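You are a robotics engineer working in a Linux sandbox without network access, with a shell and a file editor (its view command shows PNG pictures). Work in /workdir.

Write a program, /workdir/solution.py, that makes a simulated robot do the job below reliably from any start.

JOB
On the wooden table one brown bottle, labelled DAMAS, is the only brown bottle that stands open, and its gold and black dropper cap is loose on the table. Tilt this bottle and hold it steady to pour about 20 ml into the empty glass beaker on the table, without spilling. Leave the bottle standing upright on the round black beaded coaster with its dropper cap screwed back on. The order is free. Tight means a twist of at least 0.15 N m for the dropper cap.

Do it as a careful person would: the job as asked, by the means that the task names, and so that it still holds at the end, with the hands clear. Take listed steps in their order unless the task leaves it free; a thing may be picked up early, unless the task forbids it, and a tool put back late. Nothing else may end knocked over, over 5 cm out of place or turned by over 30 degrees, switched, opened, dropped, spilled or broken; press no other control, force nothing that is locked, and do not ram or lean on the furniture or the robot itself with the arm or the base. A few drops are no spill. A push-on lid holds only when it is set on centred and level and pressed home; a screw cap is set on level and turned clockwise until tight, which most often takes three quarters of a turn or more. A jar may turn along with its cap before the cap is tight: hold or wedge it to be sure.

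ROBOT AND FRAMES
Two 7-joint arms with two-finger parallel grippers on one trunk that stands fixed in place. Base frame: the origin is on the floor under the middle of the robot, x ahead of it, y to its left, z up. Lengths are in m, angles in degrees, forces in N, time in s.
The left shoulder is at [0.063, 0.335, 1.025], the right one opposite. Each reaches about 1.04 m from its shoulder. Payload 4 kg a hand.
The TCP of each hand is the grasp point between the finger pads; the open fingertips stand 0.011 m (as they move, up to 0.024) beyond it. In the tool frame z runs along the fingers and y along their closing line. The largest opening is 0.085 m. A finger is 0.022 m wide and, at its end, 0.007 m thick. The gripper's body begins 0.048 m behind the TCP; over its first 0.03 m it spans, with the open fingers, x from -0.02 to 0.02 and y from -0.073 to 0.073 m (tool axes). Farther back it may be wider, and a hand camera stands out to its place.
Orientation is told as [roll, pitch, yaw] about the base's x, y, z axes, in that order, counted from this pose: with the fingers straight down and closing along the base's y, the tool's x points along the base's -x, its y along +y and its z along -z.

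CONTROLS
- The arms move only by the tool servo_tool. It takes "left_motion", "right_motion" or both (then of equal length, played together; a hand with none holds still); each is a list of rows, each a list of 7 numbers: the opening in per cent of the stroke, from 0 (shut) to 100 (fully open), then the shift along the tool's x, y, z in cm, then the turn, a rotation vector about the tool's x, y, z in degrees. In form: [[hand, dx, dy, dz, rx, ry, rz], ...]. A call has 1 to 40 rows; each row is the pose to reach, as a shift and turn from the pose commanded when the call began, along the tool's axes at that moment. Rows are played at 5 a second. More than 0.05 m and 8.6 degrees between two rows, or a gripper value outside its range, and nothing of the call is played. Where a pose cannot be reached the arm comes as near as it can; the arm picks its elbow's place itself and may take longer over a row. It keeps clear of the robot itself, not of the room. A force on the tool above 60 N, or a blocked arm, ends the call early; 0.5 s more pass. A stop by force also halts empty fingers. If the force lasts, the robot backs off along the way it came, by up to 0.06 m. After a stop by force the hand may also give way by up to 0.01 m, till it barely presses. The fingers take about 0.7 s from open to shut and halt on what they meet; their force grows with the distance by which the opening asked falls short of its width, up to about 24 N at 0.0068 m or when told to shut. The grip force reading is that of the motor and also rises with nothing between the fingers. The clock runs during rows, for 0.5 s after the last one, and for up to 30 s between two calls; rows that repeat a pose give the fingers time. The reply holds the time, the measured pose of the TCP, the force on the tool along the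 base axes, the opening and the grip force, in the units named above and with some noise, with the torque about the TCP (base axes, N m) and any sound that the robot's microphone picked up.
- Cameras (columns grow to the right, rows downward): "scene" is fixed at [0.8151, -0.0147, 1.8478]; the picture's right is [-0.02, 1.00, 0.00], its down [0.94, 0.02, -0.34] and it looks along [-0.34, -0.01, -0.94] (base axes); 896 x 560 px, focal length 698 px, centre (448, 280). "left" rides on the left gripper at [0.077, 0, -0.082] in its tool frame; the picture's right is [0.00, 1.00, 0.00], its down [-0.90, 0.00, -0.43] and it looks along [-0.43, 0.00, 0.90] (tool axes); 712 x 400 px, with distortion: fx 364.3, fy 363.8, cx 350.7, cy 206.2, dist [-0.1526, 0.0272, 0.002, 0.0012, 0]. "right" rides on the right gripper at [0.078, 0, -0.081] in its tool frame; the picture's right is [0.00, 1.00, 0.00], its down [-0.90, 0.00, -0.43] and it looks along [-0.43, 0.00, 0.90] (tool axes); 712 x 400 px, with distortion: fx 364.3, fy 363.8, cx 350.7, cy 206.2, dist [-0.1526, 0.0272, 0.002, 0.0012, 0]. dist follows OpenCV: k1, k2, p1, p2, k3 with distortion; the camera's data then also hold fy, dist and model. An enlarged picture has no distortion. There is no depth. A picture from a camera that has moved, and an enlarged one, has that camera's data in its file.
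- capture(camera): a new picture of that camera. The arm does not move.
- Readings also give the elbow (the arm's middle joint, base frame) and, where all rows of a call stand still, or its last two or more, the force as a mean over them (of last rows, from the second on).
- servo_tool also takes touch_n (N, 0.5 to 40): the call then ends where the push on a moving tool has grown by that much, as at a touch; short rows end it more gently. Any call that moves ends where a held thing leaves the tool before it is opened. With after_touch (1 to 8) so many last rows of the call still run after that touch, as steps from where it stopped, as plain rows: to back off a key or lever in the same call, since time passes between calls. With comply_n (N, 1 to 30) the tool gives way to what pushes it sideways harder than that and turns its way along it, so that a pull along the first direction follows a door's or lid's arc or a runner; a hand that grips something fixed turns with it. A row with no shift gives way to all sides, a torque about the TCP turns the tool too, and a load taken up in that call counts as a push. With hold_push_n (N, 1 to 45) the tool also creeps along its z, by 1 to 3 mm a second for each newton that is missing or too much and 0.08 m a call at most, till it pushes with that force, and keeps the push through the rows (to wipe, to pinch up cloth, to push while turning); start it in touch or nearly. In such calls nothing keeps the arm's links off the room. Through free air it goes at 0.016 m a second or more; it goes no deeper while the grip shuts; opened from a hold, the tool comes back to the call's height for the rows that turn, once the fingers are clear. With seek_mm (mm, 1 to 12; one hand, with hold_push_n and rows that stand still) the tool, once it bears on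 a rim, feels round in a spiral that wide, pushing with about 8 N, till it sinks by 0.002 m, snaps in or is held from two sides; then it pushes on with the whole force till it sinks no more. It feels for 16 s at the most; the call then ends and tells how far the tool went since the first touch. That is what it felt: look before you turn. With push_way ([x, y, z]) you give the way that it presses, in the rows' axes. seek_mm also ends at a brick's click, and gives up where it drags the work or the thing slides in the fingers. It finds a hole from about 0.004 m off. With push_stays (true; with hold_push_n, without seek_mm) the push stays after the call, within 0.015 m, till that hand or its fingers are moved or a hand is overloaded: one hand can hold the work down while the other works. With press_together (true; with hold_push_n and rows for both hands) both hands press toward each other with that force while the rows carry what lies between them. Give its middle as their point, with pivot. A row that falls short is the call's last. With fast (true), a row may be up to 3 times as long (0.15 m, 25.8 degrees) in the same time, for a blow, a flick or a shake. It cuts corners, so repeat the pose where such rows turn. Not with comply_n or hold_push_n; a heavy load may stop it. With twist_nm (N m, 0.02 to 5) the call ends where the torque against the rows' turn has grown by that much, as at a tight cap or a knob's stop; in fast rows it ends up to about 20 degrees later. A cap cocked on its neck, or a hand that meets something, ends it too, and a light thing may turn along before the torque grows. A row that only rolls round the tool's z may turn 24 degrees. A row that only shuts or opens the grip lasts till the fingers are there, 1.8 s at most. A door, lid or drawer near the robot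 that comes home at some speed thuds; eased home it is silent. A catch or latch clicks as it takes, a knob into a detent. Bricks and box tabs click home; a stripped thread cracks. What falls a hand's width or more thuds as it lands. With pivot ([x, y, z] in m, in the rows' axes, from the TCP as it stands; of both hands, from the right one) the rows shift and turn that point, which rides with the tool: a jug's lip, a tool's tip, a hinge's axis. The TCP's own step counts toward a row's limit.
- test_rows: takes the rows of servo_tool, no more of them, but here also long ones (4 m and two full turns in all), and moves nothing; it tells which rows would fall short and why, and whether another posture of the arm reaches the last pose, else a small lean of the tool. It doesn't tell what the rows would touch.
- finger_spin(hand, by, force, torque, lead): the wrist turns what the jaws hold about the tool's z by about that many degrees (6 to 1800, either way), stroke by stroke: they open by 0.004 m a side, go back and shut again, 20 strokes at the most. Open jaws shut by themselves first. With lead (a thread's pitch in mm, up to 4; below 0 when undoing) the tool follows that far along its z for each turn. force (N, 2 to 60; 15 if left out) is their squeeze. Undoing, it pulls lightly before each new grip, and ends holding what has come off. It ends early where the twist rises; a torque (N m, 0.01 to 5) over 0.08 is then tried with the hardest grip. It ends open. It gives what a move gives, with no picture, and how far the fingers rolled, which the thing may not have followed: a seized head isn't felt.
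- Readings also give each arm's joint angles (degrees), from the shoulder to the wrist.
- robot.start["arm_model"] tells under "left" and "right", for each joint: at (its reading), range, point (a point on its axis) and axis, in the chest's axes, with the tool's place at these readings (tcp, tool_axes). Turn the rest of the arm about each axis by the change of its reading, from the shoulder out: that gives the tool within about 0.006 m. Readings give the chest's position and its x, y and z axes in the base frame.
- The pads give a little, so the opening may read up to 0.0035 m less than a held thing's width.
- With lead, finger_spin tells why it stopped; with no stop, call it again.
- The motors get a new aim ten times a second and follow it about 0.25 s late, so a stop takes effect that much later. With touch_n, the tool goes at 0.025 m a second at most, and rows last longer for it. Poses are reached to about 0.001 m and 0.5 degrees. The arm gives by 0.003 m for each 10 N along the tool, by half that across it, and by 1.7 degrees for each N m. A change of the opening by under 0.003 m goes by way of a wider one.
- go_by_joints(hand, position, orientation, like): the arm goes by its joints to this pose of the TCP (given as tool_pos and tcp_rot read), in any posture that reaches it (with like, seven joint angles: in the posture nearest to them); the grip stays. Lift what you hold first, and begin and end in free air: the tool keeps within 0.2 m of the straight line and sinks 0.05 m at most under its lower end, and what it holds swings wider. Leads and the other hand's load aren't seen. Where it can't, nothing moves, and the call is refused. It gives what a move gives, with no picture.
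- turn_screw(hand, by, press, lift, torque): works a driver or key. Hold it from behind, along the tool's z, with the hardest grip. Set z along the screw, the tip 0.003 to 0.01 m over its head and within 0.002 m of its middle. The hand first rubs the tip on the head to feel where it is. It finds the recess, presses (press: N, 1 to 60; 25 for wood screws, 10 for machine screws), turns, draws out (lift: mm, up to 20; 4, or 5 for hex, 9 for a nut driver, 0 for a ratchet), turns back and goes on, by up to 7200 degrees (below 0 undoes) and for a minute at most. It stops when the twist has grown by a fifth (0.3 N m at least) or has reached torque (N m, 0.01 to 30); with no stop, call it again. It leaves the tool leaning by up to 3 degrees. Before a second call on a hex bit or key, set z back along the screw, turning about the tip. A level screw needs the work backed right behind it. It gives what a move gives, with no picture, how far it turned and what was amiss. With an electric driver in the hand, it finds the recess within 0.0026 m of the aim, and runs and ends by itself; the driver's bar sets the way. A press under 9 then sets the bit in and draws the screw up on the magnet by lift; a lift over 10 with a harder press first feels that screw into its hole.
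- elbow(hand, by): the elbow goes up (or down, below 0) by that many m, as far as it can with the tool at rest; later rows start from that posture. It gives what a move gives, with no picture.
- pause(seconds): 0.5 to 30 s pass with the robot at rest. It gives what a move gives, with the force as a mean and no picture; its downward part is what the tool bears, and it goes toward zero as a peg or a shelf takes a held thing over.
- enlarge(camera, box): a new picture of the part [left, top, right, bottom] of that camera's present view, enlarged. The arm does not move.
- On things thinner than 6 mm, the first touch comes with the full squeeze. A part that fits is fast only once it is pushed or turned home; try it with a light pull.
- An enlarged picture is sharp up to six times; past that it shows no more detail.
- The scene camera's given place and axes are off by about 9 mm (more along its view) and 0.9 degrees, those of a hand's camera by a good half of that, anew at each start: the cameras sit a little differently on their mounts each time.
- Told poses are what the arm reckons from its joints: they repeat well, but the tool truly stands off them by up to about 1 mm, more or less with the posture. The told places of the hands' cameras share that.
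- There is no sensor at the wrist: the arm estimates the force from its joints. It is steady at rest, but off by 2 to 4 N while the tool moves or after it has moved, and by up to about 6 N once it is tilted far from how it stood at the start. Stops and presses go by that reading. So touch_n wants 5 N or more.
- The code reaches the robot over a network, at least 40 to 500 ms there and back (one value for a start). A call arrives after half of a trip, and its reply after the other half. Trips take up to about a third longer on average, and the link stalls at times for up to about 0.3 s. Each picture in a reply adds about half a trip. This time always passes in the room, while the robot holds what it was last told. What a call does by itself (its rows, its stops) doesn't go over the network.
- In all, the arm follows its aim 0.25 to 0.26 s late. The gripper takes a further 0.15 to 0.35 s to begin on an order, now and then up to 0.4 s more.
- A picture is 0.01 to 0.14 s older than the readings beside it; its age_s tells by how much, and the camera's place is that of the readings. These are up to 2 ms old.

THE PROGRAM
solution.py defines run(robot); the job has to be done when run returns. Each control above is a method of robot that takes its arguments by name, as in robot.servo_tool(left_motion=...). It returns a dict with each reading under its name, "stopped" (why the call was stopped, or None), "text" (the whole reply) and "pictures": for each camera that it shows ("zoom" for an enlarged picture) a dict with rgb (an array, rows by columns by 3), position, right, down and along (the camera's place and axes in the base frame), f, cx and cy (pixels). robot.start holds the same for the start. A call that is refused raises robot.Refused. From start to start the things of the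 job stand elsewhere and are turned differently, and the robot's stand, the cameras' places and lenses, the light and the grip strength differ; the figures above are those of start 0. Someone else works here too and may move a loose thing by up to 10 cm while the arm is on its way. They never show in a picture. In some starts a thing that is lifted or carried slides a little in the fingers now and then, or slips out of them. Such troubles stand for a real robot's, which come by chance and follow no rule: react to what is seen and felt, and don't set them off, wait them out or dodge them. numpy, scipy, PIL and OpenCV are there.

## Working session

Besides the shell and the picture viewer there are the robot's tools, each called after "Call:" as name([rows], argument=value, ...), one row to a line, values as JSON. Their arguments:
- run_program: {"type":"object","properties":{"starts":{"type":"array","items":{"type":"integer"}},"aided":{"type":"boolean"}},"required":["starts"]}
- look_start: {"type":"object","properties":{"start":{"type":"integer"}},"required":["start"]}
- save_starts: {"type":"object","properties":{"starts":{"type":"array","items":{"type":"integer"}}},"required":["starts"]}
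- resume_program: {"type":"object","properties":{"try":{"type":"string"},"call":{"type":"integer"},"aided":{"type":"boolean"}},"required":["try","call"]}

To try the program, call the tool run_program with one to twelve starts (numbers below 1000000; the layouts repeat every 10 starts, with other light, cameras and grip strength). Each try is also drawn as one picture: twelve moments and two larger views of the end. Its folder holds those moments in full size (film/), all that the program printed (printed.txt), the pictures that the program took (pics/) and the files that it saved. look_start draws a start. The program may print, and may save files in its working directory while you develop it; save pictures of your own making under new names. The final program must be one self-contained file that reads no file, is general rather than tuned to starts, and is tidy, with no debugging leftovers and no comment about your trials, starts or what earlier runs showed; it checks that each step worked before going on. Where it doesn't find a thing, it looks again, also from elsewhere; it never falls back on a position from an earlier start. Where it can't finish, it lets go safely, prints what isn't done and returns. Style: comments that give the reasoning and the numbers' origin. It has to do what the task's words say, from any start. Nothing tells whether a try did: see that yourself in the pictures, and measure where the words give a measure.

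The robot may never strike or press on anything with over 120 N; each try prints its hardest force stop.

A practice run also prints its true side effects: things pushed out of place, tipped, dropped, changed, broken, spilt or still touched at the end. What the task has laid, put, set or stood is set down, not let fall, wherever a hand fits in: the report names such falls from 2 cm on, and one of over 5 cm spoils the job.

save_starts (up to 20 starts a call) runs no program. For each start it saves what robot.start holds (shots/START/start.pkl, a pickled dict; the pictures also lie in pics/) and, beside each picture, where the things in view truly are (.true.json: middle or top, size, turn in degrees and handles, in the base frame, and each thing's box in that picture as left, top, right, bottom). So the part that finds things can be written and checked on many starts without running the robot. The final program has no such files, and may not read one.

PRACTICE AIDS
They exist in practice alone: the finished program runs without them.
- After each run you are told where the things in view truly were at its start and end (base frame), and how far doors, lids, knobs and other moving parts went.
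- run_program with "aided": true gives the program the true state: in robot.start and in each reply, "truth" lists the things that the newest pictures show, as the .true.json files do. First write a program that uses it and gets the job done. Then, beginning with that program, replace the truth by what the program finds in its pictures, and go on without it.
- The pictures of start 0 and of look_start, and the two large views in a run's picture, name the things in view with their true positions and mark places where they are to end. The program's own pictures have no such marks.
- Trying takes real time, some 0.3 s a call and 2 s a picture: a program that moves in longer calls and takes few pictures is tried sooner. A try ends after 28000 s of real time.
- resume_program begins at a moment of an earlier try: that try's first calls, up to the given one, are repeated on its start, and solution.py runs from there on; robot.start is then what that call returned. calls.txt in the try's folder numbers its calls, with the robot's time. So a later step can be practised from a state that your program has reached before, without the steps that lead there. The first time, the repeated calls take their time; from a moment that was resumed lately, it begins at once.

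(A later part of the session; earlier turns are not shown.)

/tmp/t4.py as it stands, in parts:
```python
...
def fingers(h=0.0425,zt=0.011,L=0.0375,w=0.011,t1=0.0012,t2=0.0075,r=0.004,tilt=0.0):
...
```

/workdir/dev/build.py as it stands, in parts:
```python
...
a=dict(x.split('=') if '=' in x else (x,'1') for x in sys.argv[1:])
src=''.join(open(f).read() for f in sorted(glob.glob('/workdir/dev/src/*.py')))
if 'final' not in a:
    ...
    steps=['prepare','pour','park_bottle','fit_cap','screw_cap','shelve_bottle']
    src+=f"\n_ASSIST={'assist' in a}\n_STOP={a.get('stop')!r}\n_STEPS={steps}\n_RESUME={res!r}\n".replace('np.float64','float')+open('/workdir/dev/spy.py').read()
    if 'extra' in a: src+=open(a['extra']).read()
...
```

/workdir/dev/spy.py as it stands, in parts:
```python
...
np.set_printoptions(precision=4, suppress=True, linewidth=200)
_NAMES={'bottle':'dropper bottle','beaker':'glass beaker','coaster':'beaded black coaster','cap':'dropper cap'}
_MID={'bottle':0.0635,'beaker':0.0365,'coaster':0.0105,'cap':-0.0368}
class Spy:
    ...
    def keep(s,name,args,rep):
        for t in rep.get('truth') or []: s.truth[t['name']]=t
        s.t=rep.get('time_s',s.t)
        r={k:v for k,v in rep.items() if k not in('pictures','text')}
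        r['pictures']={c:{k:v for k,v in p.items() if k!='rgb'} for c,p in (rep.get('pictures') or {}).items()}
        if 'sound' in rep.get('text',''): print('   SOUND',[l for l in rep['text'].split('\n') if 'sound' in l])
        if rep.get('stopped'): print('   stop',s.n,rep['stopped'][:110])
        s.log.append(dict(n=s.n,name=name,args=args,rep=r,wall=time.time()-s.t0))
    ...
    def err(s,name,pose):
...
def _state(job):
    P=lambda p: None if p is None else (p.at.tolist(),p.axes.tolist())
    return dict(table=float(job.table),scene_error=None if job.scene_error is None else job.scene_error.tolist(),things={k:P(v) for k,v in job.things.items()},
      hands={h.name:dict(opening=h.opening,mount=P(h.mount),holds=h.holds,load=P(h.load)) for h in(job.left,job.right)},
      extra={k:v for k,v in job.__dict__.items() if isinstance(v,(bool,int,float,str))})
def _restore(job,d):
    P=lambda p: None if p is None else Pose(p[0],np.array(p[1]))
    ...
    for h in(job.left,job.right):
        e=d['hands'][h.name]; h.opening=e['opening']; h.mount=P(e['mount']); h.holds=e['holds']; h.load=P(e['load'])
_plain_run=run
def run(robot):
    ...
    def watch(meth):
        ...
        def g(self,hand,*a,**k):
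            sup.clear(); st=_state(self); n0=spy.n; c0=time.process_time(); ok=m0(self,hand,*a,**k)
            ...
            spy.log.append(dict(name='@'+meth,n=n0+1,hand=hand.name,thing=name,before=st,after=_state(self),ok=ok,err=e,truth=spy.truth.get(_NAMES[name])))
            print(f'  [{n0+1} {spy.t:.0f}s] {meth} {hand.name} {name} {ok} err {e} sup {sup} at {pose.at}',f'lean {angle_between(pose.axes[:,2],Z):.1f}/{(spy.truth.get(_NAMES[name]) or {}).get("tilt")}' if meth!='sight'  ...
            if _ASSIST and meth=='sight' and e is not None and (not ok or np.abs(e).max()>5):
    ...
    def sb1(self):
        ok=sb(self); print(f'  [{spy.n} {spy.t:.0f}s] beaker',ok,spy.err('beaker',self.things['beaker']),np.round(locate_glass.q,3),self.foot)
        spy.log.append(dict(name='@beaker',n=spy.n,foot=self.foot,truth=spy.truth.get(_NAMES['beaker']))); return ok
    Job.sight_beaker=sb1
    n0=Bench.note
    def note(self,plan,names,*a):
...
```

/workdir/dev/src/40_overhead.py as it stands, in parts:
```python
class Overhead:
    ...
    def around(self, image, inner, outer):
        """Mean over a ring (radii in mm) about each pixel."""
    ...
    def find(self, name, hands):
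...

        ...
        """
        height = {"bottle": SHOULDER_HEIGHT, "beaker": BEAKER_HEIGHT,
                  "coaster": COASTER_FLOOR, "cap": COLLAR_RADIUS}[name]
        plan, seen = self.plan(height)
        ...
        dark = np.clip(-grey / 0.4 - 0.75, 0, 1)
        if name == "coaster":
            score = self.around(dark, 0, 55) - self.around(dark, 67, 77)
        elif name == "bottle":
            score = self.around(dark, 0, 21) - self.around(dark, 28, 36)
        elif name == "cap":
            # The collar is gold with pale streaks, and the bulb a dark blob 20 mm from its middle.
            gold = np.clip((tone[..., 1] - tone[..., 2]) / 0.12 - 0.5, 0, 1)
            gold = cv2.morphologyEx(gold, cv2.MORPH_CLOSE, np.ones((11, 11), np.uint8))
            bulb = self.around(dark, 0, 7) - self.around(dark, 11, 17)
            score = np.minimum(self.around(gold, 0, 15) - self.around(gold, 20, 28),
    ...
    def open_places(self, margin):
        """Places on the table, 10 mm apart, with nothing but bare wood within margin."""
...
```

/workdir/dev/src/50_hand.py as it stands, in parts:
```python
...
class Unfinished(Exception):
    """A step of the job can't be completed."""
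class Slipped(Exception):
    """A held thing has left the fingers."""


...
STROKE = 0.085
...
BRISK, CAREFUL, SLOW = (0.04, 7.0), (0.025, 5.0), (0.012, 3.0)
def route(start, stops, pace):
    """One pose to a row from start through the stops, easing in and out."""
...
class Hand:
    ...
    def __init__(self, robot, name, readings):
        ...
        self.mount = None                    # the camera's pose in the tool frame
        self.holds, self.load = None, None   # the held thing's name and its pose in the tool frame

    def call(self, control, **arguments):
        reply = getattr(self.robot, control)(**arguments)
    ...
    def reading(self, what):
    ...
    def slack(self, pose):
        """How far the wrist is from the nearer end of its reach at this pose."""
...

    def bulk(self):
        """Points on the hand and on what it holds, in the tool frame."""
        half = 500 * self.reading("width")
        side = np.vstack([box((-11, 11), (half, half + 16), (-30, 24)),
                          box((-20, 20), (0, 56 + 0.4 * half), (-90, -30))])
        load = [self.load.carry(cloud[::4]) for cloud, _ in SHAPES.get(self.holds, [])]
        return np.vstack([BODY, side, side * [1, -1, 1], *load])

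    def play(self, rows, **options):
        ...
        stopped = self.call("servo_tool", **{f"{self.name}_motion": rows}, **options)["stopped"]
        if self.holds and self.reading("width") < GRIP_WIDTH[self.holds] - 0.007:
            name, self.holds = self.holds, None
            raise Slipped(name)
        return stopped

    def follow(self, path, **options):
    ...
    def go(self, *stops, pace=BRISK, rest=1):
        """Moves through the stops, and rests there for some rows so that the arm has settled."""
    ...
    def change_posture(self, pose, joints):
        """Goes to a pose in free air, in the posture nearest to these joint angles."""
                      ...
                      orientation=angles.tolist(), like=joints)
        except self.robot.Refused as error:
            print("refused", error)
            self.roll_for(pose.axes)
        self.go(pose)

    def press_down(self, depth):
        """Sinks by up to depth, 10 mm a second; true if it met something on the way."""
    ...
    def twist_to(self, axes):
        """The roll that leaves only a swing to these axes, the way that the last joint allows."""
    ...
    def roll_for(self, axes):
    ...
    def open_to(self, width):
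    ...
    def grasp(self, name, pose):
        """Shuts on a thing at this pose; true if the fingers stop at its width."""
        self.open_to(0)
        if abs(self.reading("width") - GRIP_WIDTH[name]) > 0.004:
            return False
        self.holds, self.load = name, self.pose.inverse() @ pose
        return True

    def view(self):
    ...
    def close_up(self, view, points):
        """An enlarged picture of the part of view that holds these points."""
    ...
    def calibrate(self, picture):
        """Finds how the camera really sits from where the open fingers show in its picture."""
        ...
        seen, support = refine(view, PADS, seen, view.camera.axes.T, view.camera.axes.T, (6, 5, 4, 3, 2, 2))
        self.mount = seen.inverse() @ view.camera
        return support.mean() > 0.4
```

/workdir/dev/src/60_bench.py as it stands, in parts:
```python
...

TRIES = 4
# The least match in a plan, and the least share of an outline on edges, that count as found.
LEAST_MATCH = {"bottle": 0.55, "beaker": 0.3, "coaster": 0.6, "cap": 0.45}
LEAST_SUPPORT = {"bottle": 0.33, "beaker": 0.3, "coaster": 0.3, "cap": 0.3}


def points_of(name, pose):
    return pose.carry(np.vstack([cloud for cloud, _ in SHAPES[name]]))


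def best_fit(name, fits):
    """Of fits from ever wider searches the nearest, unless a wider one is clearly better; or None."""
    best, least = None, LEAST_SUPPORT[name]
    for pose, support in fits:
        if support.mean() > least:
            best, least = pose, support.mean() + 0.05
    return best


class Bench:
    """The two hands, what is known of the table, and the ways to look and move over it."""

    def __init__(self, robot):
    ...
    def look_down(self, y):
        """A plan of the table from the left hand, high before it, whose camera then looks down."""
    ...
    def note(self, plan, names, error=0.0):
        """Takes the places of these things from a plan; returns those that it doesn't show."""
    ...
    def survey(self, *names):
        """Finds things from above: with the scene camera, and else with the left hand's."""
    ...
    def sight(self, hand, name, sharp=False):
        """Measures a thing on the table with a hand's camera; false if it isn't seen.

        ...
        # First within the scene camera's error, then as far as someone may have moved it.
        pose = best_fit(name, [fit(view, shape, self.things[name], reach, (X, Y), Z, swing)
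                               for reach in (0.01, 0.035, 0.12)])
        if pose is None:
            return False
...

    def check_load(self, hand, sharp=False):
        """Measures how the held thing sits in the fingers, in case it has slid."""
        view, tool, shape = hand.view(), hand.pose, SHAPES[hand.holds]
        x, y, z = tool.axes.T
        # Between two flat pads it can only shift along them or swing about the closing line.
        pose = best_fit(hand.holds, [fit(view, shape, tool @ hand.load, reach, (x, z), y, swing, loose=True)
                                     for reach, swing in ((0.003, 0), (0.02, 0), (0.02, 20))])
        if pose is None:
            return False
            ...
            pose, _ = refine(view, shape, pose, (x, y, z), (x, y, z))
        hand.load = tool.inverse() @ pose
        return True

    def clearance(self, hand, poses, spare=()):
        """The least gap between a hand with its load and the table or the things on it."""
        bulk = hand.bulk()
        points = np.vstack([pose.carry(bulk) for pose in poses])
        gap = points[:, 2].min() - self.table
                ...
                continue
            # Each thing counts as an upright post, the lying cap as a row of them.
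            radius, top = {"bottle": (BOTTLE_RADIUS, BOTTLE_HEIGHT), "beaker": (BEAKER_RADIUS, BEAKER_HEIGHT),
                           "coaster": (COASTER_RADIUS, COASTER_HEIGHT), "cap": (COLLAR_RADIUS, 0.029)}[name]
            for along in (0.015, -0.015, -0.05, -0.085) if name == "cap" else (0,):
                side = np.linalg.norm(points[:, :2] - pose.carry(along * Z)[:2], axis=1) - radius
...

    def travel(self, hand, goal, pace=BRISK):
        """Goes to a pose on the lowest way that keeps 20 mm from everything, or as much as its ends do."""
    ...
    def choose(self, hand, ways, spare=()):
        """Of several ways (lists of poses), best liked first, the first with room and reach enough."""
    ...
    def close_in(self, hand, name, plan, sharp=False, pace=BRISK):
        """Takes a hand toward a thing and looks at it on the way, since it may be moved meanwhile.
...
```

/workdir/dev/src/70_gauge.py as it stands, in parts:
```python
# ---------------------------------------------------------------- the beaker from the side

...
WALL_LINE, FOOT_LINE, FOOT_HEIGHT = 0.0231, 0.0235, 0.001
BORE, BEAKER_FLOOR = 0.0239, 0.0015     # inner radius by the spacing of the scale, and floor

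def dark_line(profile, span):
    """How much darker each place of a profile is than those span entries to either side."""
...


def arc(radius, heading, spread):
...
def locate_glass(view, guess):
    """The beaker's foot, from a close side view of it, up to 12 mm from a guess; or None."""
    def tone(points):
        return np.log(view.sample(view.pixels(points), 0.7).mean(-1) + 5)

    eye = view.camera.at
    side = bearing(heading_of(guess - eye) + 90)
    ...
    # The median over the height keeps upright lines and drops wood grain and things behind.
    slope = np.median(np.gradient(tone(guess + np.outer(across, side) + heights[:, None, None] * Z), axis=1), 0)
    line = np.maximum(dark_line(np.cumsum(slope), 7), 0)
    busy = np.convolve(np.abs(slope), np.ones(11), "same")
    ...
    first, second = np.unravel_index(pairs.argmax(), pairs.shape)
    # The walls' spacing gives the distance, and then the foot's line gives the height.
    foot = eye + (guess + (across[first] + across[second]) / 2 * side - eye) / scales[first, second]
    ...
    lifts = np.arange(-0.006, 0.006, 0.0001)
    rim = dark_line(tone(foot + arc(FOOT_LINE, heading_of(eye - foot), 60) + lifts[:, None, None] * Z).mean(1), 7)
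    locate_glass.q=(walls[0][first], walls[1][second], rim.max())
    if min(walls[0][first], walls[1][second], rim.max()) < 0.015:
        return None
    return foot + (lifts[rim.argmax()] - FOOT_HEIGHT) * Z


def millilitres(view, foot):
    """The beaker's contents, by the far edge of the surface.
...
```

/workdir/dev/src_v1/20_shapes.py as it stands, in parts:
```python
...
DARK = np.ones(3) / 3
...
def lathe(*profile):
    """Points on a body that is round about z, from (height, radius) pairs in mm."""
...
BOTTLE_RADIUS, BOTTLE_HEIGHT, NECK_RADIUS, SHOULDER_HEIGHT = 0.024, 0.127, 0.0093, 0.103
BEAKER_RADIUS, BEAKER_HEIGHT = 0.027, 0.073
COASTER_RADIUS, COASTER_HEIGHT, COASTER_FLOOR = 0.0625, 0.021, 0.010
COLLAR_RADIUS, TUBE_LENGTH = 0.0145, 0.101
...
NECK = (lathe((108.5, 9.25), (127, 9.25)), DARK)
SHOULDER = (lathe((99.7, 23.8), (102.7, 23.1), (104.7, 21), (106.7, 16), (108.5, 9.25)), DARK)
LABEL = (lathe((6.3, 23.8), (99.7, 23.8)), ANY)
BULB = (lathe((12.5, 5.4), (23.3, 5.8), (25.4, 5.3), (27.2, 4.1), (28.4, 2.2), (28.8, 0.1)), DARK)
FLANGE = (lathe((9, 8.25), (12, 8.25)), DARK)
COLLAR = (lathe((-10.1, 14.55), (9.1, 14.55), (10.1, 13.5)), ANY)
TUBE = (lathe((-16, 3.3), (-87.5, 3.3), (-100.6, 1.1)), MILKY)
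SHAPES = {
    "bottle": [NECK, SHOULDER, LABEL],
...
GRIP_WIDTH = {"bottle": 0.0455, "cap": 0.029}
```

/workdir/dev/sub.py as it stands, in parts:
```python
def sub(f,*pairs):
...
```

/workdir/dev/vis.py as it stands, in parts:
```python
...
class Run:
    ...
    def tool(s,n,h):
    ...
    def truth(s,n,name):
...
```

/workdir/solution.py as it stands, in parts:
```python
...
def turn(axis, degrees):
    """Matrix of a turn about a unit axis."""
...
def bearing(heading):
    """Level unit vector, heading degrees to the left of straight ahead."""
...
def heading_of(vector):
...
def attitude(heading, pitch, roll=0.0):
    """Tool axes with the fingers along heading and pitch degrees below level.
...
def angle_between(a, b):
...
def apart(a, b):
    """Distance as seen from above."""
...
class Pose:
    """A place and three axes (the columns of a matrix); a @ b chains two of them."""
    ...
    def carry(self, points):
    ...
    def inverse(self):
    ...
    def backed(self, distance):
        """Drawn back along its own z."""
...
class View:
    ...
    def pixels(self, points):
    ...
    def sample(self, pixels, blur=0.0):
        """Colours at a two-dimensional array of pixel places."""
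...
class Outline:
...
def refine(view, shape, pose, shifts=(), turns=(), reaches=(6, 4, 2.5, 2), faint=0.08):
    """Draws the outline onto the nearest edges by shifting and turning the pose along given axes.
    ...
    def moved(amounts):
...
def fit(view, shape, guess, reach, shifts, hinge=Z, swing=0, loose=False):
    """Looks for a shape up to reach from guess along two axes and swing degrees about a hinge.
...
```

View /tmp/w/a.png

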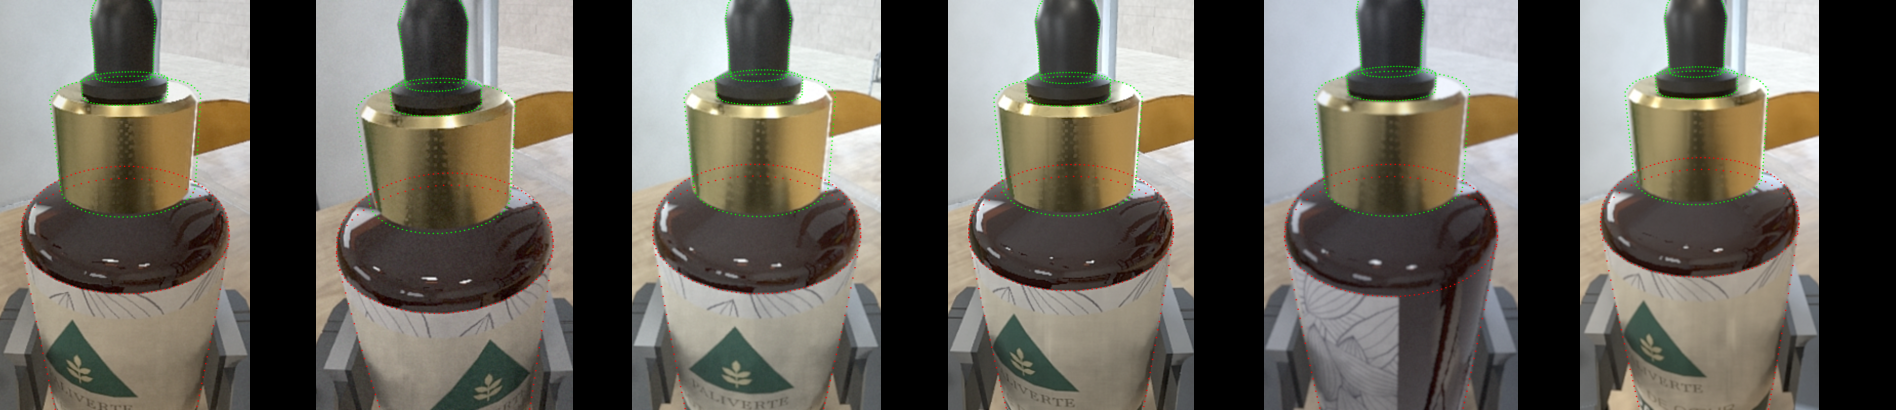

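```bash
cd /workdir/dev; cp -r src src_v2; cat > src/00_head.py <<'E'
"""Pours 20 ml from the open dropper bottle into the beaker, caps it and stands it on the coaster.

The scene camera gives rough places. The hands' cameras then match the outlines of the things from
close by, read the level in the beaker and watch for things that slide in the fingers or get moved.
Lengths are in m and angles in degrees unless a comment says otherwise.
"""

E
python3 - <<'E'
import sys; sys.path.insert(0,'/workdir/dev')
from sub import sub
s=open('/workdir/dev/src/20_shapes.py').read()
i=s.index('SHAPES = {')
s=s[:i]+'''
# Heights of the collar's middle over the bottle's foot: resting on the thread, and screwed home.
SEATED, TIGHT = 0.1245, 0.1203
SHAPES = {
    "bottle": [NECK, SHOULDER, LABEL],
    "cap": [BULB, FLANGE, COLLAR, TUBE],
    "capped bottle": [SHOULDER, LABEL, *((cloud + TIGHT * Z, tint) for cloud, tint in (BULB, FLANGE, COLLAR))],
    "coaster": [(lathe((0, 53), (3, 58), (10, 60.5), (17, 58), (20, 53)), DARK)],
}
# As an obstacle each thing is an upright post (radius, height), the lying cap a row of them.
POSTS = {"bottle": (BOTTLE_RADIUS, BOTTLE_HEIGHT), "capped bottle": (BOTTLE_RADIUS, TIGHT + 0.03),
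         "beaker": (BEAKER_RADIUS, BEAKER_HEIGHT), "coaster": (COASTER_RADIUS, COASTER_HEIGHT),
         "cap": (COLLAR_RADIUS, 2 * COLLAR_RADIUS)}


'''
open('/workdir/dev/src/20_shapes.py','w').write(s)

sub('40_overhead.py',
('''        height = {"bottle": SHOULDER_HEIGHT, "beaker": BEAKER_HEIGHT,
''','''        height = {"bottle": SHOULDER_HEIGHT, "capped bottle": SHOULDER_HEIGHT, "beaker": BEAKER_HEIGHT,
'''),
('''        if name == "coaster":
            score''','''        # The collar is gold with pale streaks.
        gold = np.clip((tone[..., 1] - tone[..., 2]) / 0.12 - 0.5, 0, 1)
        gold = cv2.morphologyEx(gold, cv2.MORPH_CLOSE, np.ones((11, 11), np.uint8))
        if name == "coaster":
            score'''),
('''        elif name == "bottle":
            score = self.around(dark, 0, 21) - self.around(dark, 28, 36)
        elif name == "cap":
            # The collar is gold with pale streaks, and the bulb a dark blob 20 mm from its middle.
            gold = np.clip((tone[..., 1] - tone[..., 2]) / 0.12 - 0.5, 0, 1)
            gold = cv2.morphologyEx(gold, cv2.MORPH_CLOSE, np.ones((11, 11), np.uint8))
''','''        elif name in ("bottle", "capped bottle"):
            glass = dark if name == "bottle" else np.maximum(dark, gold)
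            score = self.around(glass, 0, 21) - self.around(glass, 28, 36)
        elif name == "cap":
            # The bulb is a dark blob 20 mm from the collar's middle.
'''))

sub('50_hand.py',
('''    """A held thing has left the fingers."""
''','''    """What a hand holds has slid too far in its fingers, or has left them."""

    def __init__(self, hand):
        super().__init__(f"the {hand.holds} has slipped in the {hand.name} hand")
        self.hand = hand
'''),
('''        self.holds, self.load = None, None   # the held thing's name and its pose in the tool frame
''','''        self.holds, self.load = None, None   # the held thing's name and its pose in the tool frame
        self.first_load, self.grip_width = None, 0.0    # how that was when the fingers shut
'''),
('''    def bulk(self):
        """Points on the hand and on what it holds, in the tool frame."""
        half = 500 * self.reading("width")
''','''    def bulk(self, emptied=False):
        """Points on the hand and on what it holds, or on the wide open hand, in the tool frame."""
        half = 500 * (STROKE if emptied else self.reading("width"))
'''),
('''for cloud, _ in SHAPES.get(self.holds, [])]''','''for cloud, _ in SHAPES.get(self.holds, []) if not emptied]'''),
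('''        if self.holds and self.reading("width") < GRIP_WIDTH[self.holds] - 0.007:
            name, self.holds = self.holds, None
            raise Slipped(name)
        return stopped
''','''        if stopped and self.holds:
            # If the stop was for a lost load, the fingers need a moment to shut on nothing.
            self.call("pause", seconds=0.5)
        self.feel()
        return stopped

    def feel(self):
        """Raises Slipped, once, when the fingers have shut further than their load allows."""
        if self.holds and self.reading("width") < self.grip_width - 0.005:
            self.grip_width = 0.0
            raise Slipped(self)
'''),
('''        except self.robot.Refused as error:
            print("refused", error)
''','''        except self.robot.Refused:
'''),
('''        if abs(self.reading("width") - GRIP_WIDTH[name]) > 0.004:
            return False
        self.holds, self.load = name, self.pose.inverse() @ pose
        return True
''','''        # The opening reads up to 3.5 mm short, since the pads give.
        if not -0.007 < self.reading("width") - 2 * POSTS[name][0] < 0.003:
            return False
        load = self.pose.inverse() @ pose
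        self.first_load = self.load = Pose(load.at * [1, 0, 1], load.axes)    # the fingers centre it
        self.holds, self.grip_width = name, self.reading("width")
        return True
'''),
('''        self.mount = seen.inverse() @ view.camera
        return support.mean() > 0.4
''','''        found = support.mean() > 0.4
        self.mount = (seen if found else tool).inverse() @ view.camera
        return found

'''))

s=open('/workdir/dev/src/60_bench.py').read()
i=s.index('TRIES = 4'); j=s.index('class Bench')
s=s[:i]+'''TRIES = 4
# The least match in a plan that counts as found.
LEAST_MATCH = {"bottle": 0.55, "capped bottle": 0.5, "beaker": 0.3, "coaster": 0.6, "cap": 0.45}


def points_of(name, pose):
    return pose.carry(np.vstack([cloud for cloud, _ in SHAPES[name]]))


def best_fit(fits, least):
    """Of fits from ever wider searches the nearest, unless a wider one is clearly better.

    None if less than the share least of its outline lies on edges.
    """
    best, share = None, -1
    for pose, support in fits:
        if support.mean() > share + 0.05:
            best, share = pose, support.mean()
    return best if share > least else None


'''+s[j:]
open('/workdir/dev/src/60_bench.py','w').write(s)
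sub('60_bench.py',
('''        pose = best_fit(name, [fit(view, shape, self.things[name], reach, (X, Y), Z, swing)
                               for reach in (0.01, 0.035, 0.12)])
''','''        pose = best_fit([fit(view, shape, self.things[name], reach, (X, Y), Z, swing)
                         for reach in (0.01, 0.035, 0.12)], 0.32)
'''),
('''        """Measures how the held thing sits in the fingers, in case it has slid."""
''','''        """Measures how the held thing sits in the fingers; false if it isn't seen there."""
'''),
('''        pose = best_fit(hand.holds, [fit(view, shape, tool @ hand.load, reach, (x, z), y, swing, loose=True)
                                     for reach, swing in ((0.003, 0), (0.02, 0), (0.02, 20))])
''','''        pose = best_fit([fit(view, shape, tool @ hand.load, reach, (x, z), y, swing, loose=True)
                         for reach, swing in ((0.003, 0), (0.03, 0), (0.02, 20))], 0.25)
'''),
('''        hand.load = tool.inverse() @ pose
        return True

    def clearance(self, hand, poses, spare=()):
''','''        # A change within the fit's own scatter of 3 mm would only make the hand twitch.
        change = points_of(hand.holds, pose) - points_of(hand.holds, tool @ hand.load)
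        if sharp or np.linalg.norm(change, axis=1).max() > 0.003:
            hand.load = tool.inverse() @ pose
        return True

    def inspect(self, hand, sharp=False):
        """Follows a small slide of the held thing, and raises Slipped for one that spoils the grip."""
        hand.feel()
        if self.check_load(hand, sharp):
            slide = np.linalg.norm(hand.load.inverse().at - hand.first_load.inverse().at)
            if slide < 0.012 and angle_between(hand.load.axes[:, 2], hand.first_load.axes[:, 2]) < 10:
                return
        raise Slipped(hand)

    def clearance(self, hand, poses, spare=(), emptied=False):
'''),
('bulk = hand.bulk()\n','bulk = hand.bulk(emptied)\n'),
('''            # Each thing counts as an upright post, the lying cap as a row of them.
            radius, top = {"bottle": (BOTTLE_RADIUS, BOTTLE_HEIGHT), "beaker": (BEAKER_RADIUS, BEAKER_HEIGHT),
                           "coaster": (COASTER_RADIUS, COASTER_HEIGHT), "cap": (COLLAR_RADIUS, 0.029)}[name]
''','''            radius, top = POSTS[name]
'''))

s=open('/workdir/dev/src/70_gauge.py').read()
s=s.replace('# ---------------------------------------------------------------- the beaker from the side','# ---------------------------------------------------------------- gauges')
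s=s.replace('''    locate_glass.q=(walls[0][first], walls[1][second], rim.max())
    if min(walls[0][first], walls[1][second], rim.max()) < 0.015:
''','''    if min(walls[0][first], walls[1][second]) < 0.02:
''')
s=s[:s.index('def millilitres')]+'''def log_colours(view, points):
    return np.log(view.sample(view.pixels(points), 0.7) + 5)


def floor_tint(view, foot):
    """How blue the beaker's floor looks: a puddle is bluer than wood, a shadow only darker."""
    rings = np.array([arc(radius, 0, 180) for radius in np.arange(0.002, 0.018, 0.001)])
    colours = log_colours(view, foot + 0.003 * Z + rings)
    return (colours[..., 2] - colours[..., 0]).mean()


def millilitres(view, foot):
    """The beaker's contents by both edges of the surface, and whether the surface is at rest.

    The near edge is dark above and light below, and crisp only at rest. The far edge is bluer
    below than above. The clips keep the printed scale and drops from outvoting a whole arc.
    """
    heights, facing = np.arange(0.002, 0.028, 0.0001), heading_of(view.camera.at - foot)
    front, back = (log_colours(view, foot + arc(BORE, heading, 50) + heights[:, None, None] * Z)
                   for heading in (facing, facing + 180))
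    grey, blue = front.mean(-1), cv2.blur(back[..., 2] - back[..., 0], (1, 13))
    near = np.pad(np.clip(grey[:-6] - grey[6:], -0.3, 0.3).mean(axis=1), 3)
    far = np.pad(np.clip(blue[:-20] - blue[20:], -0.15, 0.15).mean(axis=1), 10, mode="edge")
    # Where no height shows a far edge, the lowest one wins.
    level = np.where(far > 0.025, near + 1.5 * far, 0).argmax()
    return 1e6 * np.pi * BORE ** 2 * (heights[level] - BEAKER_FLOOR), min(near[level], 2 * far[level]) > 0.16


def tube_offset(view, bottle):
    """How far the cap's tube stands off the middle of the neck, across this view; zero if unseen.

    In the dark mouth the tube shows as a pale band 6.6 mm wide, whatever lies behind the bottle.
    """
    bottle, _ = refine(view, [NECK, SHOULDER], bottle, (X, Y, Z))
    mouth = bottle.carry(BOTTLE_HEIGHT * Z)
    ahead = bearing(heading_of(mouth - view.camera.at))
    side, across = np.cross(Z, ahead), np.arange(-0.008, 0.008, 0.0001)
    points = mouth + np.outer(across, side) + np.linspace(-0.003, 0.003, 13)[:, None, None] * ahead
    tone = np.median(log_colours(view, points).mean(-1), axis=0)
    rise = tone[8:] - tone[:-8]
    band = np.minimum(rise[:-66], -rise[66:])
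    return across[4 + 33 + band.argmax()] * side * (band.max() > 0.2)


def collar_height(view, bottle):
    """Height over the bottle's foot of a cap that sits on its neck; infinite if none is seen."""
    bottle, _ = refine(view, [SHOULDER, LABEL], bottle, (X, Y, Z))
    ahead = bearing(heading_of(bottle.at - view.camera.at))
    cap, support = fit(view, [BULB, FLANGE, COLLAR], bottle @ Pose(TIGHT * Z), 0.012,
                       (np.cross(Z, ahead), Z), ahead, 8)
    return (bottle.inverse() @ cap).at[2] if support.mean() > 0.35 else np.inf


'''
s=s.replace('''    def tone(points):
        return np.log(view.sample(view.pixels(points), 0.7).mean(-1) + 5)

''','')
s=s.replace('''    slope = np.median(np.gradient(tone(guess + np.outer(across, side) + heights[:, None, None] * Z), axis=1), 0)
''','''    tone = log_colours(view, guess + np.outer(across, side) + heights[:, None, None] * Z).mean(-1)
    slope = np.median(np.gradient(tone, axis=1), axis=0)
''')
s=s.replace('''    rim = dark_line(tone(foot + arc(FOOT_LINE, heading_of(eye - foot), 60) + lifts[:, None, None] * Z).mean(1), 7)
    if min(walls[0][first], walls[1][second]) < 0.02:
        return None
    return foot + (lifts[rim.argmax()] - FOOT_HEIGHT) * Z
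''','''    tone = log_colours(view, foot + arc(FOOT_LINE, heading_of(eye - foot), 60) + lifts[:, None, None] * Z)
    return foot + (lifts[dark_line(tone.mean(axis=(1, 2)), 7).argmax()] - FOOT_HEIGHT) * Z
''')
s=s.replace('''    # The walls' spacing gives the distance''','''    if min(walls[0][first], walls[1][second]) < 0.02:
        return None
    # The walls' spacing gives the distance''')
lc='''def log_colours(view, points):
    return np.log(view.sample(view.pixels(points), 0.7) + 5)


'''
s=s.replace(lc,'').replace('def dark_line',lc+'def dark_line')
open('/workdir/dev/src/70_gauge.py','w').write(s)
E
cat > src/80_job.py <<'E'
# ---------------------------------------------------------------- the job

WANTED_ML = 20.0
ENOUGH_ML = 18.6    # the smallest step of the tilt adds about 2 ml, and drops cling to the glass
# Near level, a degree of tilt frees a wedge 41 mm wide and 100 mm long, 75 mm from the lip.
ML_PER_DEGREE = 5.5
DRY_TILT = 68       # the liquid stands well below the shoulder, so nothing flows yet
# The hands' headings at the bottle while it is capped, square to each other.
CAPPING, STEADYING = -35, 55
TUBE_CLEAR = BOTTLE_HEIGHT + TUBE_LENGTH + 0.02     # a height of the collar with the tube over the neck


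class Moved(Exception):
    """The beaker isn't where it was."""


def about(liked, spread):
    """Headings up to spread from the liked one, nearest first."""
    return sorted(range(liked - spread, liked + spread + 1, 10), key=lambda heading: abs(heading - liked))


class Job(Bench):
    """The right hand handles the bottle; the left one watches the pour and handles the cap."""

    def __init__(self, robot):
        super().__init__(robot)
        self.bottle = "bottle"      # its name among the shapes, which changes once it is capped
        self.grip_heading = 0       # the right hand's heading when it last took the bottle
        self.watch = None           # the left camera's view of the beaker
        self.foot = None            # the beaker's foot as that camera sees it
        self.dry_tint, self.wet = 0.0, False
        self.tilt, self.poured = float(DRY_TILT), 0.0
        self.cap_on_neck = False

    def prepare(self):
        left, right = self.left, self.right
        for hand in (left, right):
            if hand.reading("width") < STROKE - 0.001 or not hand.calibrate(
                    self.robot.start["pictures"][hand.name]):
                hand.open_to(STROKE)
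                hand.calibrate(hand.call("capture", camera=hand.name)["pictures"][hand.name])
        self.survey("bottle", "beaker", "coaster", "cap")
        # The wrist must bend the other way to hold the hand level, which takes a move by joints.
        rest = self.resting_pose()
        right.roll_for(rest.axes)
        right.go(Pose(rest.at + [-0.08, 0, 0.04], attitude(30, 55)))
        right.change_posture(rest, [0, 5, 0, 127, 48, -34, -35])
        left.roll_for(attitude(-55, 45, 180))

    def resting_pose(self):
        """Where the right hand waits: above all things, and out of the left hand's way."""
        return Pose([0.58, -0.16, self.table + 0.22], attitude(30, 15))

    def look_again(self, *names):
        """Takes both hands out of the scene camera's way and finds these things anew."""
        self.look_down(0.28)
        self.right.go(self.right.pose + 0.04 * Z, pace=CAREFUL)
        self.travel(self.right, self.resting_pose(), CAREFUL)
        self.survey(*names)

    # ------------------------------------------------------------ the bottle

    def take_bottle(self, liked, low=False):
        """Grips the bottle from the side.

        Tipped by 15 degrees the hand's motor block passes over the coaster. The low grip is for
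        capping: it keeps the hand's camera under the other hand's knuckles.
        """
        right, name = self.right, self.bottle
        height, pitch, short = (0.062, 6, 0.004) if low else (0.067, 15, 0.0)

        def plan():
            goals = [Pose(self.things[name].at + height * Z, attitude(heading, pitch)).backed(short)
                     for heading in about(liked, 10 if low else 40)]
            return self.choose(right, [[goal.backed(0.13) + 0.02 * Z, goal.backed(0.065), goal]
                                       for goal in goals], spare=[name])

        for _ in range(TRIES):
            right.open_to(STROKE)
            right.go(self.close_in(right, name, plan), pace=SLOW)
            if right.grasp(name, self.things[name]) and self.check_load(right):
                self.grip_heading, right.first_load = heading_of(right.pose.axes[:, 2]), right.load
                return
            self.release_bottle()
        raise Unfinished("can't get hold of the bottle")

    def release_bottle(self):
        right = self.right
        if right.holds:
            self.things[self.bottle] = Pose((right.pose @ right.load).at)
        right.open_to(STROKE)
        right.go(right.pose.backed(0.07), pace=CAREFUL)

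    def bottle_at(self, foot, heading):
        """The right hand's pose that has the bottle upright with its foot there."""
        inside = self.right.load.inverse()
        return Pose(foot, turn(Z, heading - heading_of(inside.axes[:, 2]))) @ inside

    def bottle_height(self):
        """Of its foot, in the right hand, over the table."""
        return (self.right.pose @ self.right.load).at[2] - self.table

    def lift_bottle(self):
        """Has the bottle in the right hand, higher than the coaster, and makes sure of the grip."""
        right = self.right
        if not right.holds:
            self.take_bottle(30)
        if self.bottle_height() < 0.03:
            right.go(right.pose + 0.04 * Z, pace=SLOW)
        self.inspect(right)

    def lower_bottle(self, foot, heading, hover=0.025):
        """Brings the bottle over a place and sinks it by touch; true if it is borne at that height."""
        self.travel(self.right, self.bottle_at(foot + hover * Z, heading), CAREFUL)
        self.check_load(self.right)
        self.right.go(self.bottle_at(foot + hover * Z, heading), pace=SLOW)
        # The coaster's floor is 10 mm over the table and 11 mm under its rim.
        return self.right.press_down(hover + 0.015) and abs(self.table + self.bottle_height() - foot[2]) < 0.006

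    # ------------------------------------------------------------ pouring

    def pouring_pose(self, heading, tilt):
        """The bottle leans to the hand's left, with its lip 8 mm short of the beaker's middle.

        Level, the lip is 25 mm over the rim and the bottle's belly 10 mm. While the bottle is
        steeper, the lip stays higher and farther back, or the lower finger would meet the glass.
        """
        spout, steep = bearing(heading + 90), np.cos(np.radians(tilt))
        lip = (self.things["beaker"].at - (0.008 + 0.1 * max(steep - 0.3, 0)) * spout
               + (BEAKER_HEIGHT + 0.025 + BOTTLE_HEIGHT * max(steep - 0.15, 0)) * Z)
        upright = self.bottle_at(-BOTTLE_HEIGHT * Z - NECK_RADIUS * spout, heading)
        return Pose(lip, turn(bearing(heading), -tilt)) @ upright

    def pouring_way(self):
        """From upright beside the beaker, and higher than its rim, to level over it."""
        beaker = self.things["beaker"].at
        ways = [[self.bottle_at(beaker - 0.085 * bearing(heading + 90) + 0.085 * Z, heading),
                 *(self.pouring_pose(heading, tilt) for tilt in (45, 65, 90))] for heading in about(0, 40)]
        return self.choose(self.right, ways, spare=["beaker"])

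    def watching_pose(self, heading):
        """The left camera, under its hand, faces the bottle's mouth and looks 20 degrees down."""
        ways = []
        for side in about(heading - 55, 20):
            axes = attitude(side, 45, 180)
            eye = self.things["beaker"].at - 0.27 * bearing(side) + 0.11 * Z
            ways.append([Pose(eye - axes @ self.left.mount.at, axes)])
        return self.choose(self.left, ways)[0]

    def beaker_picture(self, leeway):
        """A close-up of the beaker's lower half and the place of its foot, unless it has gone."""
        beaker = self.things["beaker"]
        view = self.left.close_up(self.watch, beaker.carry(lathe((-2, 30), (30, 30))))
        foot = locate_glass(view, beaker.at)
        if foot is None or apart(foot, beaker.at) > leeway:
            raise Moved
        return view, foot

    def sight_beaker(self):
        self.watch = self.left.view()
        for leeway in (0.025, 0.005):
            view, foot = self.beaker_picture(leeway)
            self.things["beaker"] = Pose([*foot[:2], self.table])
        # Liquid hides the line that gives the foot's height.
        self.foot = np.append(foot[:2], (self.foot if self.wet else foot)[2])
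        self.dry_tint = floor_tint(view, self.foot)

    def read_level(self):
        """Waits up to 15 s for the liquid to come to rest, since its waves read too high."""
        levels = []
        for _ in range(6):
            view, _ = self.beaker_picture(0.006)
            level, calm = millilitres(view, self.foot)
            # The first drops turn the floor 3 % bluer; the bare floor itself reads up to 3 ml.
            self.wet = bool(self.wet or floor_tint(view, self.foot) > self.dry_tint + 0.025 or level > 6)
            if calm or not self.wet:
                return level * self.wet
            levels.append(level)
            self.left.call("pause", seconds=2.5)
        return float(np.median(levels[-3:]))

    def fill(self, heading):
        """Tilts the bottle by small steps and holds it steady after each, till the beaker has enough."""
        right = self.right
        right.go(*(self.pouring_pose(heading, tilt) for tilt in (45, 57, DRY_TILT)), pace=CAREFUL)
        # After a break it goes on a little short of where it was.
        tilt = max(self.tilt - 1, DRY_TILT)
        while tilt < 115:
            self.inspect(right)
            self.poured = self.read_level()
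            if self.poured > ENOUGH_ML:
                return
            # A step aims at two thirds of what is missing, for the flow comes in gushes. While the
            # bottle is steep its surface is short and a degree gives less, so steps may be longer.
            step = np.clip(0.67 * (WANTED_ML - self.poured) / ML_PER_DEGREE, 0.3, 1.1)
            tilt += step * (1 + 0.25 * max(82 - tilt, 0))
            self.tilt = max(self.tilt, float(tilt))
            right.go(self.pouring_pose(heading, tilt), pace=(0.005, 0.8), rest=6)
        raise Unfinished("the bottle has run dry")

    def pour(self):
        left, right = self.left, self.right
        self.lift_bottle()
        for _ in range(TRIES):
            waiting = self.pouring_way()[0]
            heading = round(heading_of(waiting.axes[:, 2]))
            right.go(right.pose + max(0.085 - self.bottle_height(), 0) * Z, pace=CAREFUL, rest=0)
            self.travel(right, waiting, CAREFUL)
            left.roll_for(attitude(heading - 55, 45, 180))
            self.travel(left, self.watching_pose(heading))
            try:
                self.sight_beaker()
                self.inspect(right)
                try:
                    self.fill(heading)
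                finally:
                    right.go(*(self.pouring_pose(heading, tilt) for tilt in (DRY_TILT, 57, 45)), waiting,
                             pace=CAREFUL)
                self.poured = self.read_level()
                if self.poured > ENOUGH_ML - 1:
                    print(f"The beaker holds about {self.poured:.0f} ml.")
                    return
            except Moved:
                self.look_again("beaker")
        raise Unfinished(f"the pour doesn't get past {self.poured:.0f} ml")

    # ------------------------------------------------------------ capping

    def capping_place(self, plan):
        """Bare table where both hands have room, and the left one reaches the cap from above."""
        cap = self.things["cap"]
        places = plan.open_places(BOTTLE_RADIUS + 0.018)
        # The left hand's knuckles need 0.11 m to either side of the lying cap.
        places = places[np.abs((places - cap.at) @ np.cross(cap.axes[:, 2], Z)) > 0.11]
        for place in sorted(places, key=lambda place: apart(place, [0.57, 0.25]))[:400]:
            above = Pose(place + 0.16 * Z, attitude(CAPPING, 90))
            steady = Pose(place + 0.075 * Z, attitude(STEADYING, 6))
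            if self.left.slack(above) > 0.02 and self.clearance(
                    self.right, [steady.backed(0.1), steady], emptied=True) > 0.004:
                return place
        raise Unfinished("no room on the table to cap the bottle")

    def park_bottle(self):
        right = self.right
        self.lift_bottle()
        for _ in range(TRIES):
            plan = self.look_down(0.28)
            self.note(plan, ["cap", "coaster"])
            if self.lower_bottle(self.capping_place(plan), STEADYING):
                self.release_bottle()
                if not self.sight(right, "bottle"):
                    raise Unfinished("the bottle isn't standing where it was set")
                self.travel(right, self.resting_pose())
                return
            right.go(right.pose + 0.04 * Z, pace=SLOW)
            self.travel(right, self.resting_pose(), CAREFUL)
        raise Unfinished("can't stand the bottle on the table")

    def take_cap(self):
        """Grips the collar from the bulb's side, 50 degrees below level, 7 mm from the fingertips.

        Rolled over, that grip holds the tube upright in full view of the hand's camera.
        """
        left = self.left

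        def plan():
            cap = self.things["cap"]
            goal = Pose(cap.at, attitude(heading_of(-cap.axes[:, 2]), 50)).backed(0.0165)
            return [goal.backed(0.11), goal.backed(0.045), goal]

        for _ in range(TRIES):
            left.open_to(0.06)
            left.roll_for(plan()[0].axes)
            left.go(self.close_in(left, "cap", plan, sharp=True), pace=SLOW)
            if left.grasp("cap", self.things["cap"]):
                left.go(left.pose + 0.03 * Z, pace=SLOW)
                self.inspect(left)
                return
            left.open_to(0.06)
            left.go(left.pose.backed(0.07))
        raise Unfinished("can't get hold of the cap")

    def cap_at(self, height, back=0.0):
        """The left hand's pose that has the cap upright, its collar this far over the bottle's foot."""
        inside = self.left.load.inverse()
        collar = self.things["bottle"].at + height * Z - back * bearing(CAPPING)
        return Pose(collar, turn(Z, CAPPING - heading_of(inside.axes[:, 2]))) @ inside

    def centre_cap(self):
        """The collar finds the thread only within 2 mm; each camera is that sure only across its view."""
        left, right = self.left, self.right
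        for _ in range(TRIES):
            offset = (tube_offset(right.view(), right.pose @ right.load)
                      + tube_offset(left.view(), self.things["bottle"]))
            if np.linalg.norm(offset) < 0.0007:
                return
            left.go(left.pose + -offset, pace=SLOW)

    def fit_cap(self):
        left = self.left
        if self.cap_on_neck:
            return
        self.take_cap()
        self.travel(left, Pose(self.cap_at(TUBE_CLEAR + 0.01, 0.09).at, attitude(CAPPING, 40)), CAREFUL)
        left.roll_for(self.cap_at(TUBE_CLEAR).axes)
        left.go(self.cap_at(TUBE_CLEAR, 0.09), pace=CAREFUL)
        self.take_bottle(STEADYING, low=True)
        for _ in range(TRIES):
            self.inspect(left, sharp=True)
            self.sight(left, "bottle", sharp=True)
            left.go(self.cap_at(TUBE_CLEAR), self.cap_at(TUBE_CLEAR - 0.01), pace=CAREFUL)
            # 28 mm short of its seat the collar still leaves the mouth in view.
            if not left.follow(route(left.pose, [self.cap_at(SEATED + 0.028)], (0.005, 3)), touch_n=6):
                self.centre_cap()
                left.press_down(0.036)
                # On the neck's rim it would stand 12 mm higher.
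                if (left.pose @ left.load).at[2] - self.table < SEATED + 0.005:
                    left.open_to(0.06)
                    self.cap_on_neck = True
                    del self.things["cap"]
                    return
            left.go(self.cap_at(TUBE_CLEAR), self.cap_at(TUBE_CLEAR, 0.09), pace=SLOW)
        raise Unfinished("the cap doesn't go onto the neck")

    def screw_cap(self):
        """The right hand keeps the bottle from turning, and its camera sees whether the cap is home."""
        left, right = self.left, self.right
        # From above, the fingertips end level with the collar's lower edge, clear of the shoulder.
        collar = Pose(self.things["bottle"].at + (SEATED + 0.0135) * Z, attitude(CAPPING, 90, 110))
        self.travel(left, Pose(collar.at + 0.004 * Z, attitude(CAPPING, 72, 180)), CAREFUL)
        for _ in range(TRIES):
            left.go(collar + 0.004 * Z, collar, pace=CAREFUL)
            # Twice the twist that is asked for; the thread's pitch is 2.5 mm.
            spin = left.call("finger_spin", hand="left", by=900, force=24, torque=0.3, lead=2.5)
            left.open_to(STROKE)
            left.go(left.pose + 0.03 * Z, pace=CAREFUL)
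            twisted = "twist" in (spin["stopped"] or "")
            if twisted and collar_height(right.view(), right.pose @ right.load) < TIGHT + 0.0017:
                self.bottle = right.holds = "capped bottle"
                self.things[self.bottle] = self.things.pop("bottle")
                return
            left.roll_for(collar.axes)
            if twisted:
                # Stiff but not home: it sits askew, and turning it back lets it find the thread.
                left.go(collar, pace=CAREFUL)
                left.call("finger_spin", hand="left", by=-abs(spin["fingers rolled"]) - 90, force=24, lead=-2.5)
                left.open_to(STROKE)
                left.roll_for(collar.axes)
        raise Unfinished("the cap doesn't screw down")

    # ------------------------------------------------------------ the coaster

    def shelve_bottle(self):
        left, right = self.left, self.right
        self.note(self.look_down(0.12), ["coaster", "beaker"])
        for _ in range(TRIES):
            self.lift_bottle()
            expected = self.things["coaster"].at
            foot = expected + COASTER_FLOOR * Z
            ways = [[self.bottle_at(foot + 0.025 * Z, heading), self.bottle_at(foot, heading),
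                     self.bottle_at(foot, heading).backed(0.07)] for heading in about(40, 40)]
            hover = self.choose(right, ways, spare=["coaster"])[0]
            self.travel(right, hover, CAREFUL)
            if not self.sight(left, "coaster"):
                self.look_again("coaster")
            elif apart(expected, self.things["coaster"].at) < 0.012 and self.lower_bottle(
                    self.things["coaster"].at + COASTER_FLOOR * Z, heading_of(hover.axes[:, 2])):
                self.release_bottle()
                if not self.sight(right, self.bottle):
                    raise Unfinished("the bottle isn't standing where it was set")
                right.go(right.pose.backed(0.03) + 0.1 * Z)
                self.sight(left, "coaster")
                # The coaster's flat floor is 14 mm wider all round than the bottle.
                if apart(self.things["coaster"].at, self.things[self.bottle].at) < 0.014:
                    return
        raise Unfinished("can't stand the bottle in the middle of the coaster")

    # ------------------------------------------------------------ mishaps

    def put_bottle_back(self):
        """Sets it down where it last stood; from 60 mm up, since it may hang lower than is known."""
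        foot = self.things[self.bottle].at
        if np.linalg.norm((self.right.pose @ self.right.load).at - foot) > 0.005:
            self.lower_bottle(foot, self.grip_heading, hover=0.06)
        self.release_bottle()

    def put_cap_back(self):
        """Lays it where it last lay, once the tube is out of the neck and the other hand away."""
        left, right = self.left, self.right
        lying = self.things["cap"] @ left.load.inverse()
        if abs(left.twist_to(lying.axes)) > 90:
            left.go(left.pose + max(self.table + TUBE_CLEAR + 0.03 - left.pose.at[2], 0) * Z, pace=SLOW)
            left.go(left.pose + -0.05 * bearing(CAPPING), pace=CAREFUL)
            self.free_right_hand()
            left.roll_for(lying.axes)
        self.travel(left, lying + 0.04 * Z, CAREFUL)
        left.press_down(0.05)
        left.open_to(0.06)
        left.go(left.pose.backed(0.07), pace=CAREFUL)

    def free_right_hand(self):
        if self.right.holds:
            self.put_bottle_back()
            self.travel(self.right, self.resting_pose())

    def recover(self, hand):
        """After a slip: what is still in the fingers is put back, and what has fallen is looked for."""
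        name, right = hand.holds, self.right
        # The narrowest part that the fingers could still hold is the tube, 6.6 mm wide.
        if hand.reading("width") > 0.003:
            return self.put_cap_back() if name == "cap" else self.put_bottle_back()
        hand.open_to(STROKE)
        hand.go(hand.pose.backed(0.07) + 0.02 * Z, pace=CAREFUL)
        if name == "cap":
            if right.holds and collar_height(right.view(), right.pose @ right.load) < SEATED + 0.005:
                self.cap_on_neck = True
                del self.things["cap"]
                return
            self.free_right_hand()
        self.look_again(name)

    def persist(self, step):
        """Does a step, and begins it anew after a slip."""
        slip = None
        for _ in range(TRIES + 1):
            try:
                if slip:
                    self.recover(slip.hand)
                return step()
            except Slipped as error:
                print(f"Trying again, as {error}.")
                slip = error
        raise Unfinished(str(slip))

    def let_go(self):
        """Leaves both hands empty, without letting anything fall."""
        for hand, put_back in ((self.left, self.put_cap_back), (self.right, self.put_bottle_back)):
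            if hand.holds:
                hand.grip_width = 0.0
                try:
                    put_back()
                except (Unfinished, self.robot.Refused):
                    hand.press_down(hand.pose.at[2] - self.table)
                    hand.open_to(STROKE)


E
cat > src/90_run.py <<'E'
def run(robot):
    job = Job(robot)
    steps = [("finding the things", job.prepare), ("pouring", job.pour),
             ("standing the bottle down", job.park_bottle), ("setting the cap on", job.fit_cap),
             ("screwing it tight", job.screw_cap), ("standing the bottle on the coaster", job.shelve_bottle)]
    while steps:
        try:
            job.persist(steps[0][1])
        except (Unfinished, robot.Refused) as error:
            print(f"Not done: {', '.join(name for name, _ in steps)}. The reason: {error}.")
            job.let_go()
            return
        del steps[0]
    print("Done: the bottle stands capped on the coaster.")
E
python3 - <<'E'
import sys; sys.path.insert(0,'/workdir/dev')
from sub import sub
sub('/workdir/dev/spy.py',
("_NAMES={'bottle':'dropper bottle',","_NAMES={'capped bottle':'dropper bottle','bottle':'dropper bottle',"),
("_MID={'bottle':0.0635,","_MID={'capped bottle':0.0635,'bottle':0.0635,"),
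("load=P(h.load)) for h in","load=P(h.load),first_load=P(h.first_load),grip_width=h.grip_width) for h in"),
("h.load=P(e['load'])","h.load=P(e['load']); h.first_load=P(e['first_load']); h.grip_width=e['grip_width']"),
("""        ok=sb(self); print(f'  [{spy.n} {spy.t:.0f}s] beaker',ok,spy.err('beaker',self.things['beaker']),np.round(locate_glass.q,3),self.foot)
        spy.log.append(dict(name='@beaker',n=spy.n,foot=self.foot,truth=spy.truth.get(_NAMES['beaker']))); return ok
    Job.sight_beaker=sb1
""","""        try: sb(self)
        except Moved: print(f'  [{spy.n} {spy.t:.0f}s] beaker MOVED',spy.err('beaker',self.things['beaker'])); raise
        print(f'  [{spy.n} {spy.t:.0f}s] beaker',spy.err('beaker',self.things['beaker']),self.foot)
        spy.log.append(dict(name='@beaker',n=spy.n,foot=self.foot,truth=spy.truth.get(_NAMES['beaker'])))
    Job.sight_beaker=sb1
    ml0=millilitres; mls=[]
    def ml1(v,f):
        r=ml0(v,f); mls.append(f'{r[0]:.1f}{"c" if r[1] else ""}({floor_tint(v,f)-mls_job[0].dry_tint:.2f})'); return r
    globals()['millilitres']=ml1; mls_job=[None]
    rl=Job.read_level
    def rl1(self):
        mls.clear(); mls_job[0]=self
        try: r=rl(self)
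        except Moved: print(f'  [{spy.n} {spy.t:.0f}s] level MOVED',mls,spy.err('beaker',self.things['beaker'])); raise
        print(f'  [{spy.n} {spy.t:.0f}s] tilt {self.tilt:.2f} level {r:.1f}',' '.join(mls)); return r
    Job.read_level=rl1
    for fn in('tube_offset','collar_height'):
        def mk2(fn,f0):
            def g(*a):
                r=f0(*a); t=spy.truth.get('dropper cap'); b=spy.truth.get('dropper bottle')
                print(f'  [{spy.n} {spy.t:.0f}s] {fn}',np.round(r*1000,1),t and b and np.round(1000*(np.array(t['centre'])-b['centre']))); return r
            return g
        globals()[fn]=mk2(fn,globals()[fn])
"""),
("""            print(f'  [{n0+1} {spy.t:.0f}s] {meth}""","""            if not(meth=='check_load' and ok and e is not None and np.abs(e).max()<3 and 68<getattr(self,'tilt',0) and (spy.truth.get(_NAMES[name]) or {}).get("tilt",0)>69): print(f'  [{n0+1} {spy.t:.0f}s] {meth}"""),
("        if rep.get('stopped'): print('   stop',s.n,rep['stopped'][:110])","        if rep.get('stopped'): print('   stop',s.n,rep['stopped'][:60 if 'as much as was asked' in rep['stopped'] else 300],rep.get('fingers rolled',''))"),
)
E
cd /workdir; python3 dev/build.py; python3 -m pyflakes solution.py 2>&1 | head; awk 'length>112' dev/src/*.py
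```

```text
1426 lines
python3.13: No module named pyflakes
```

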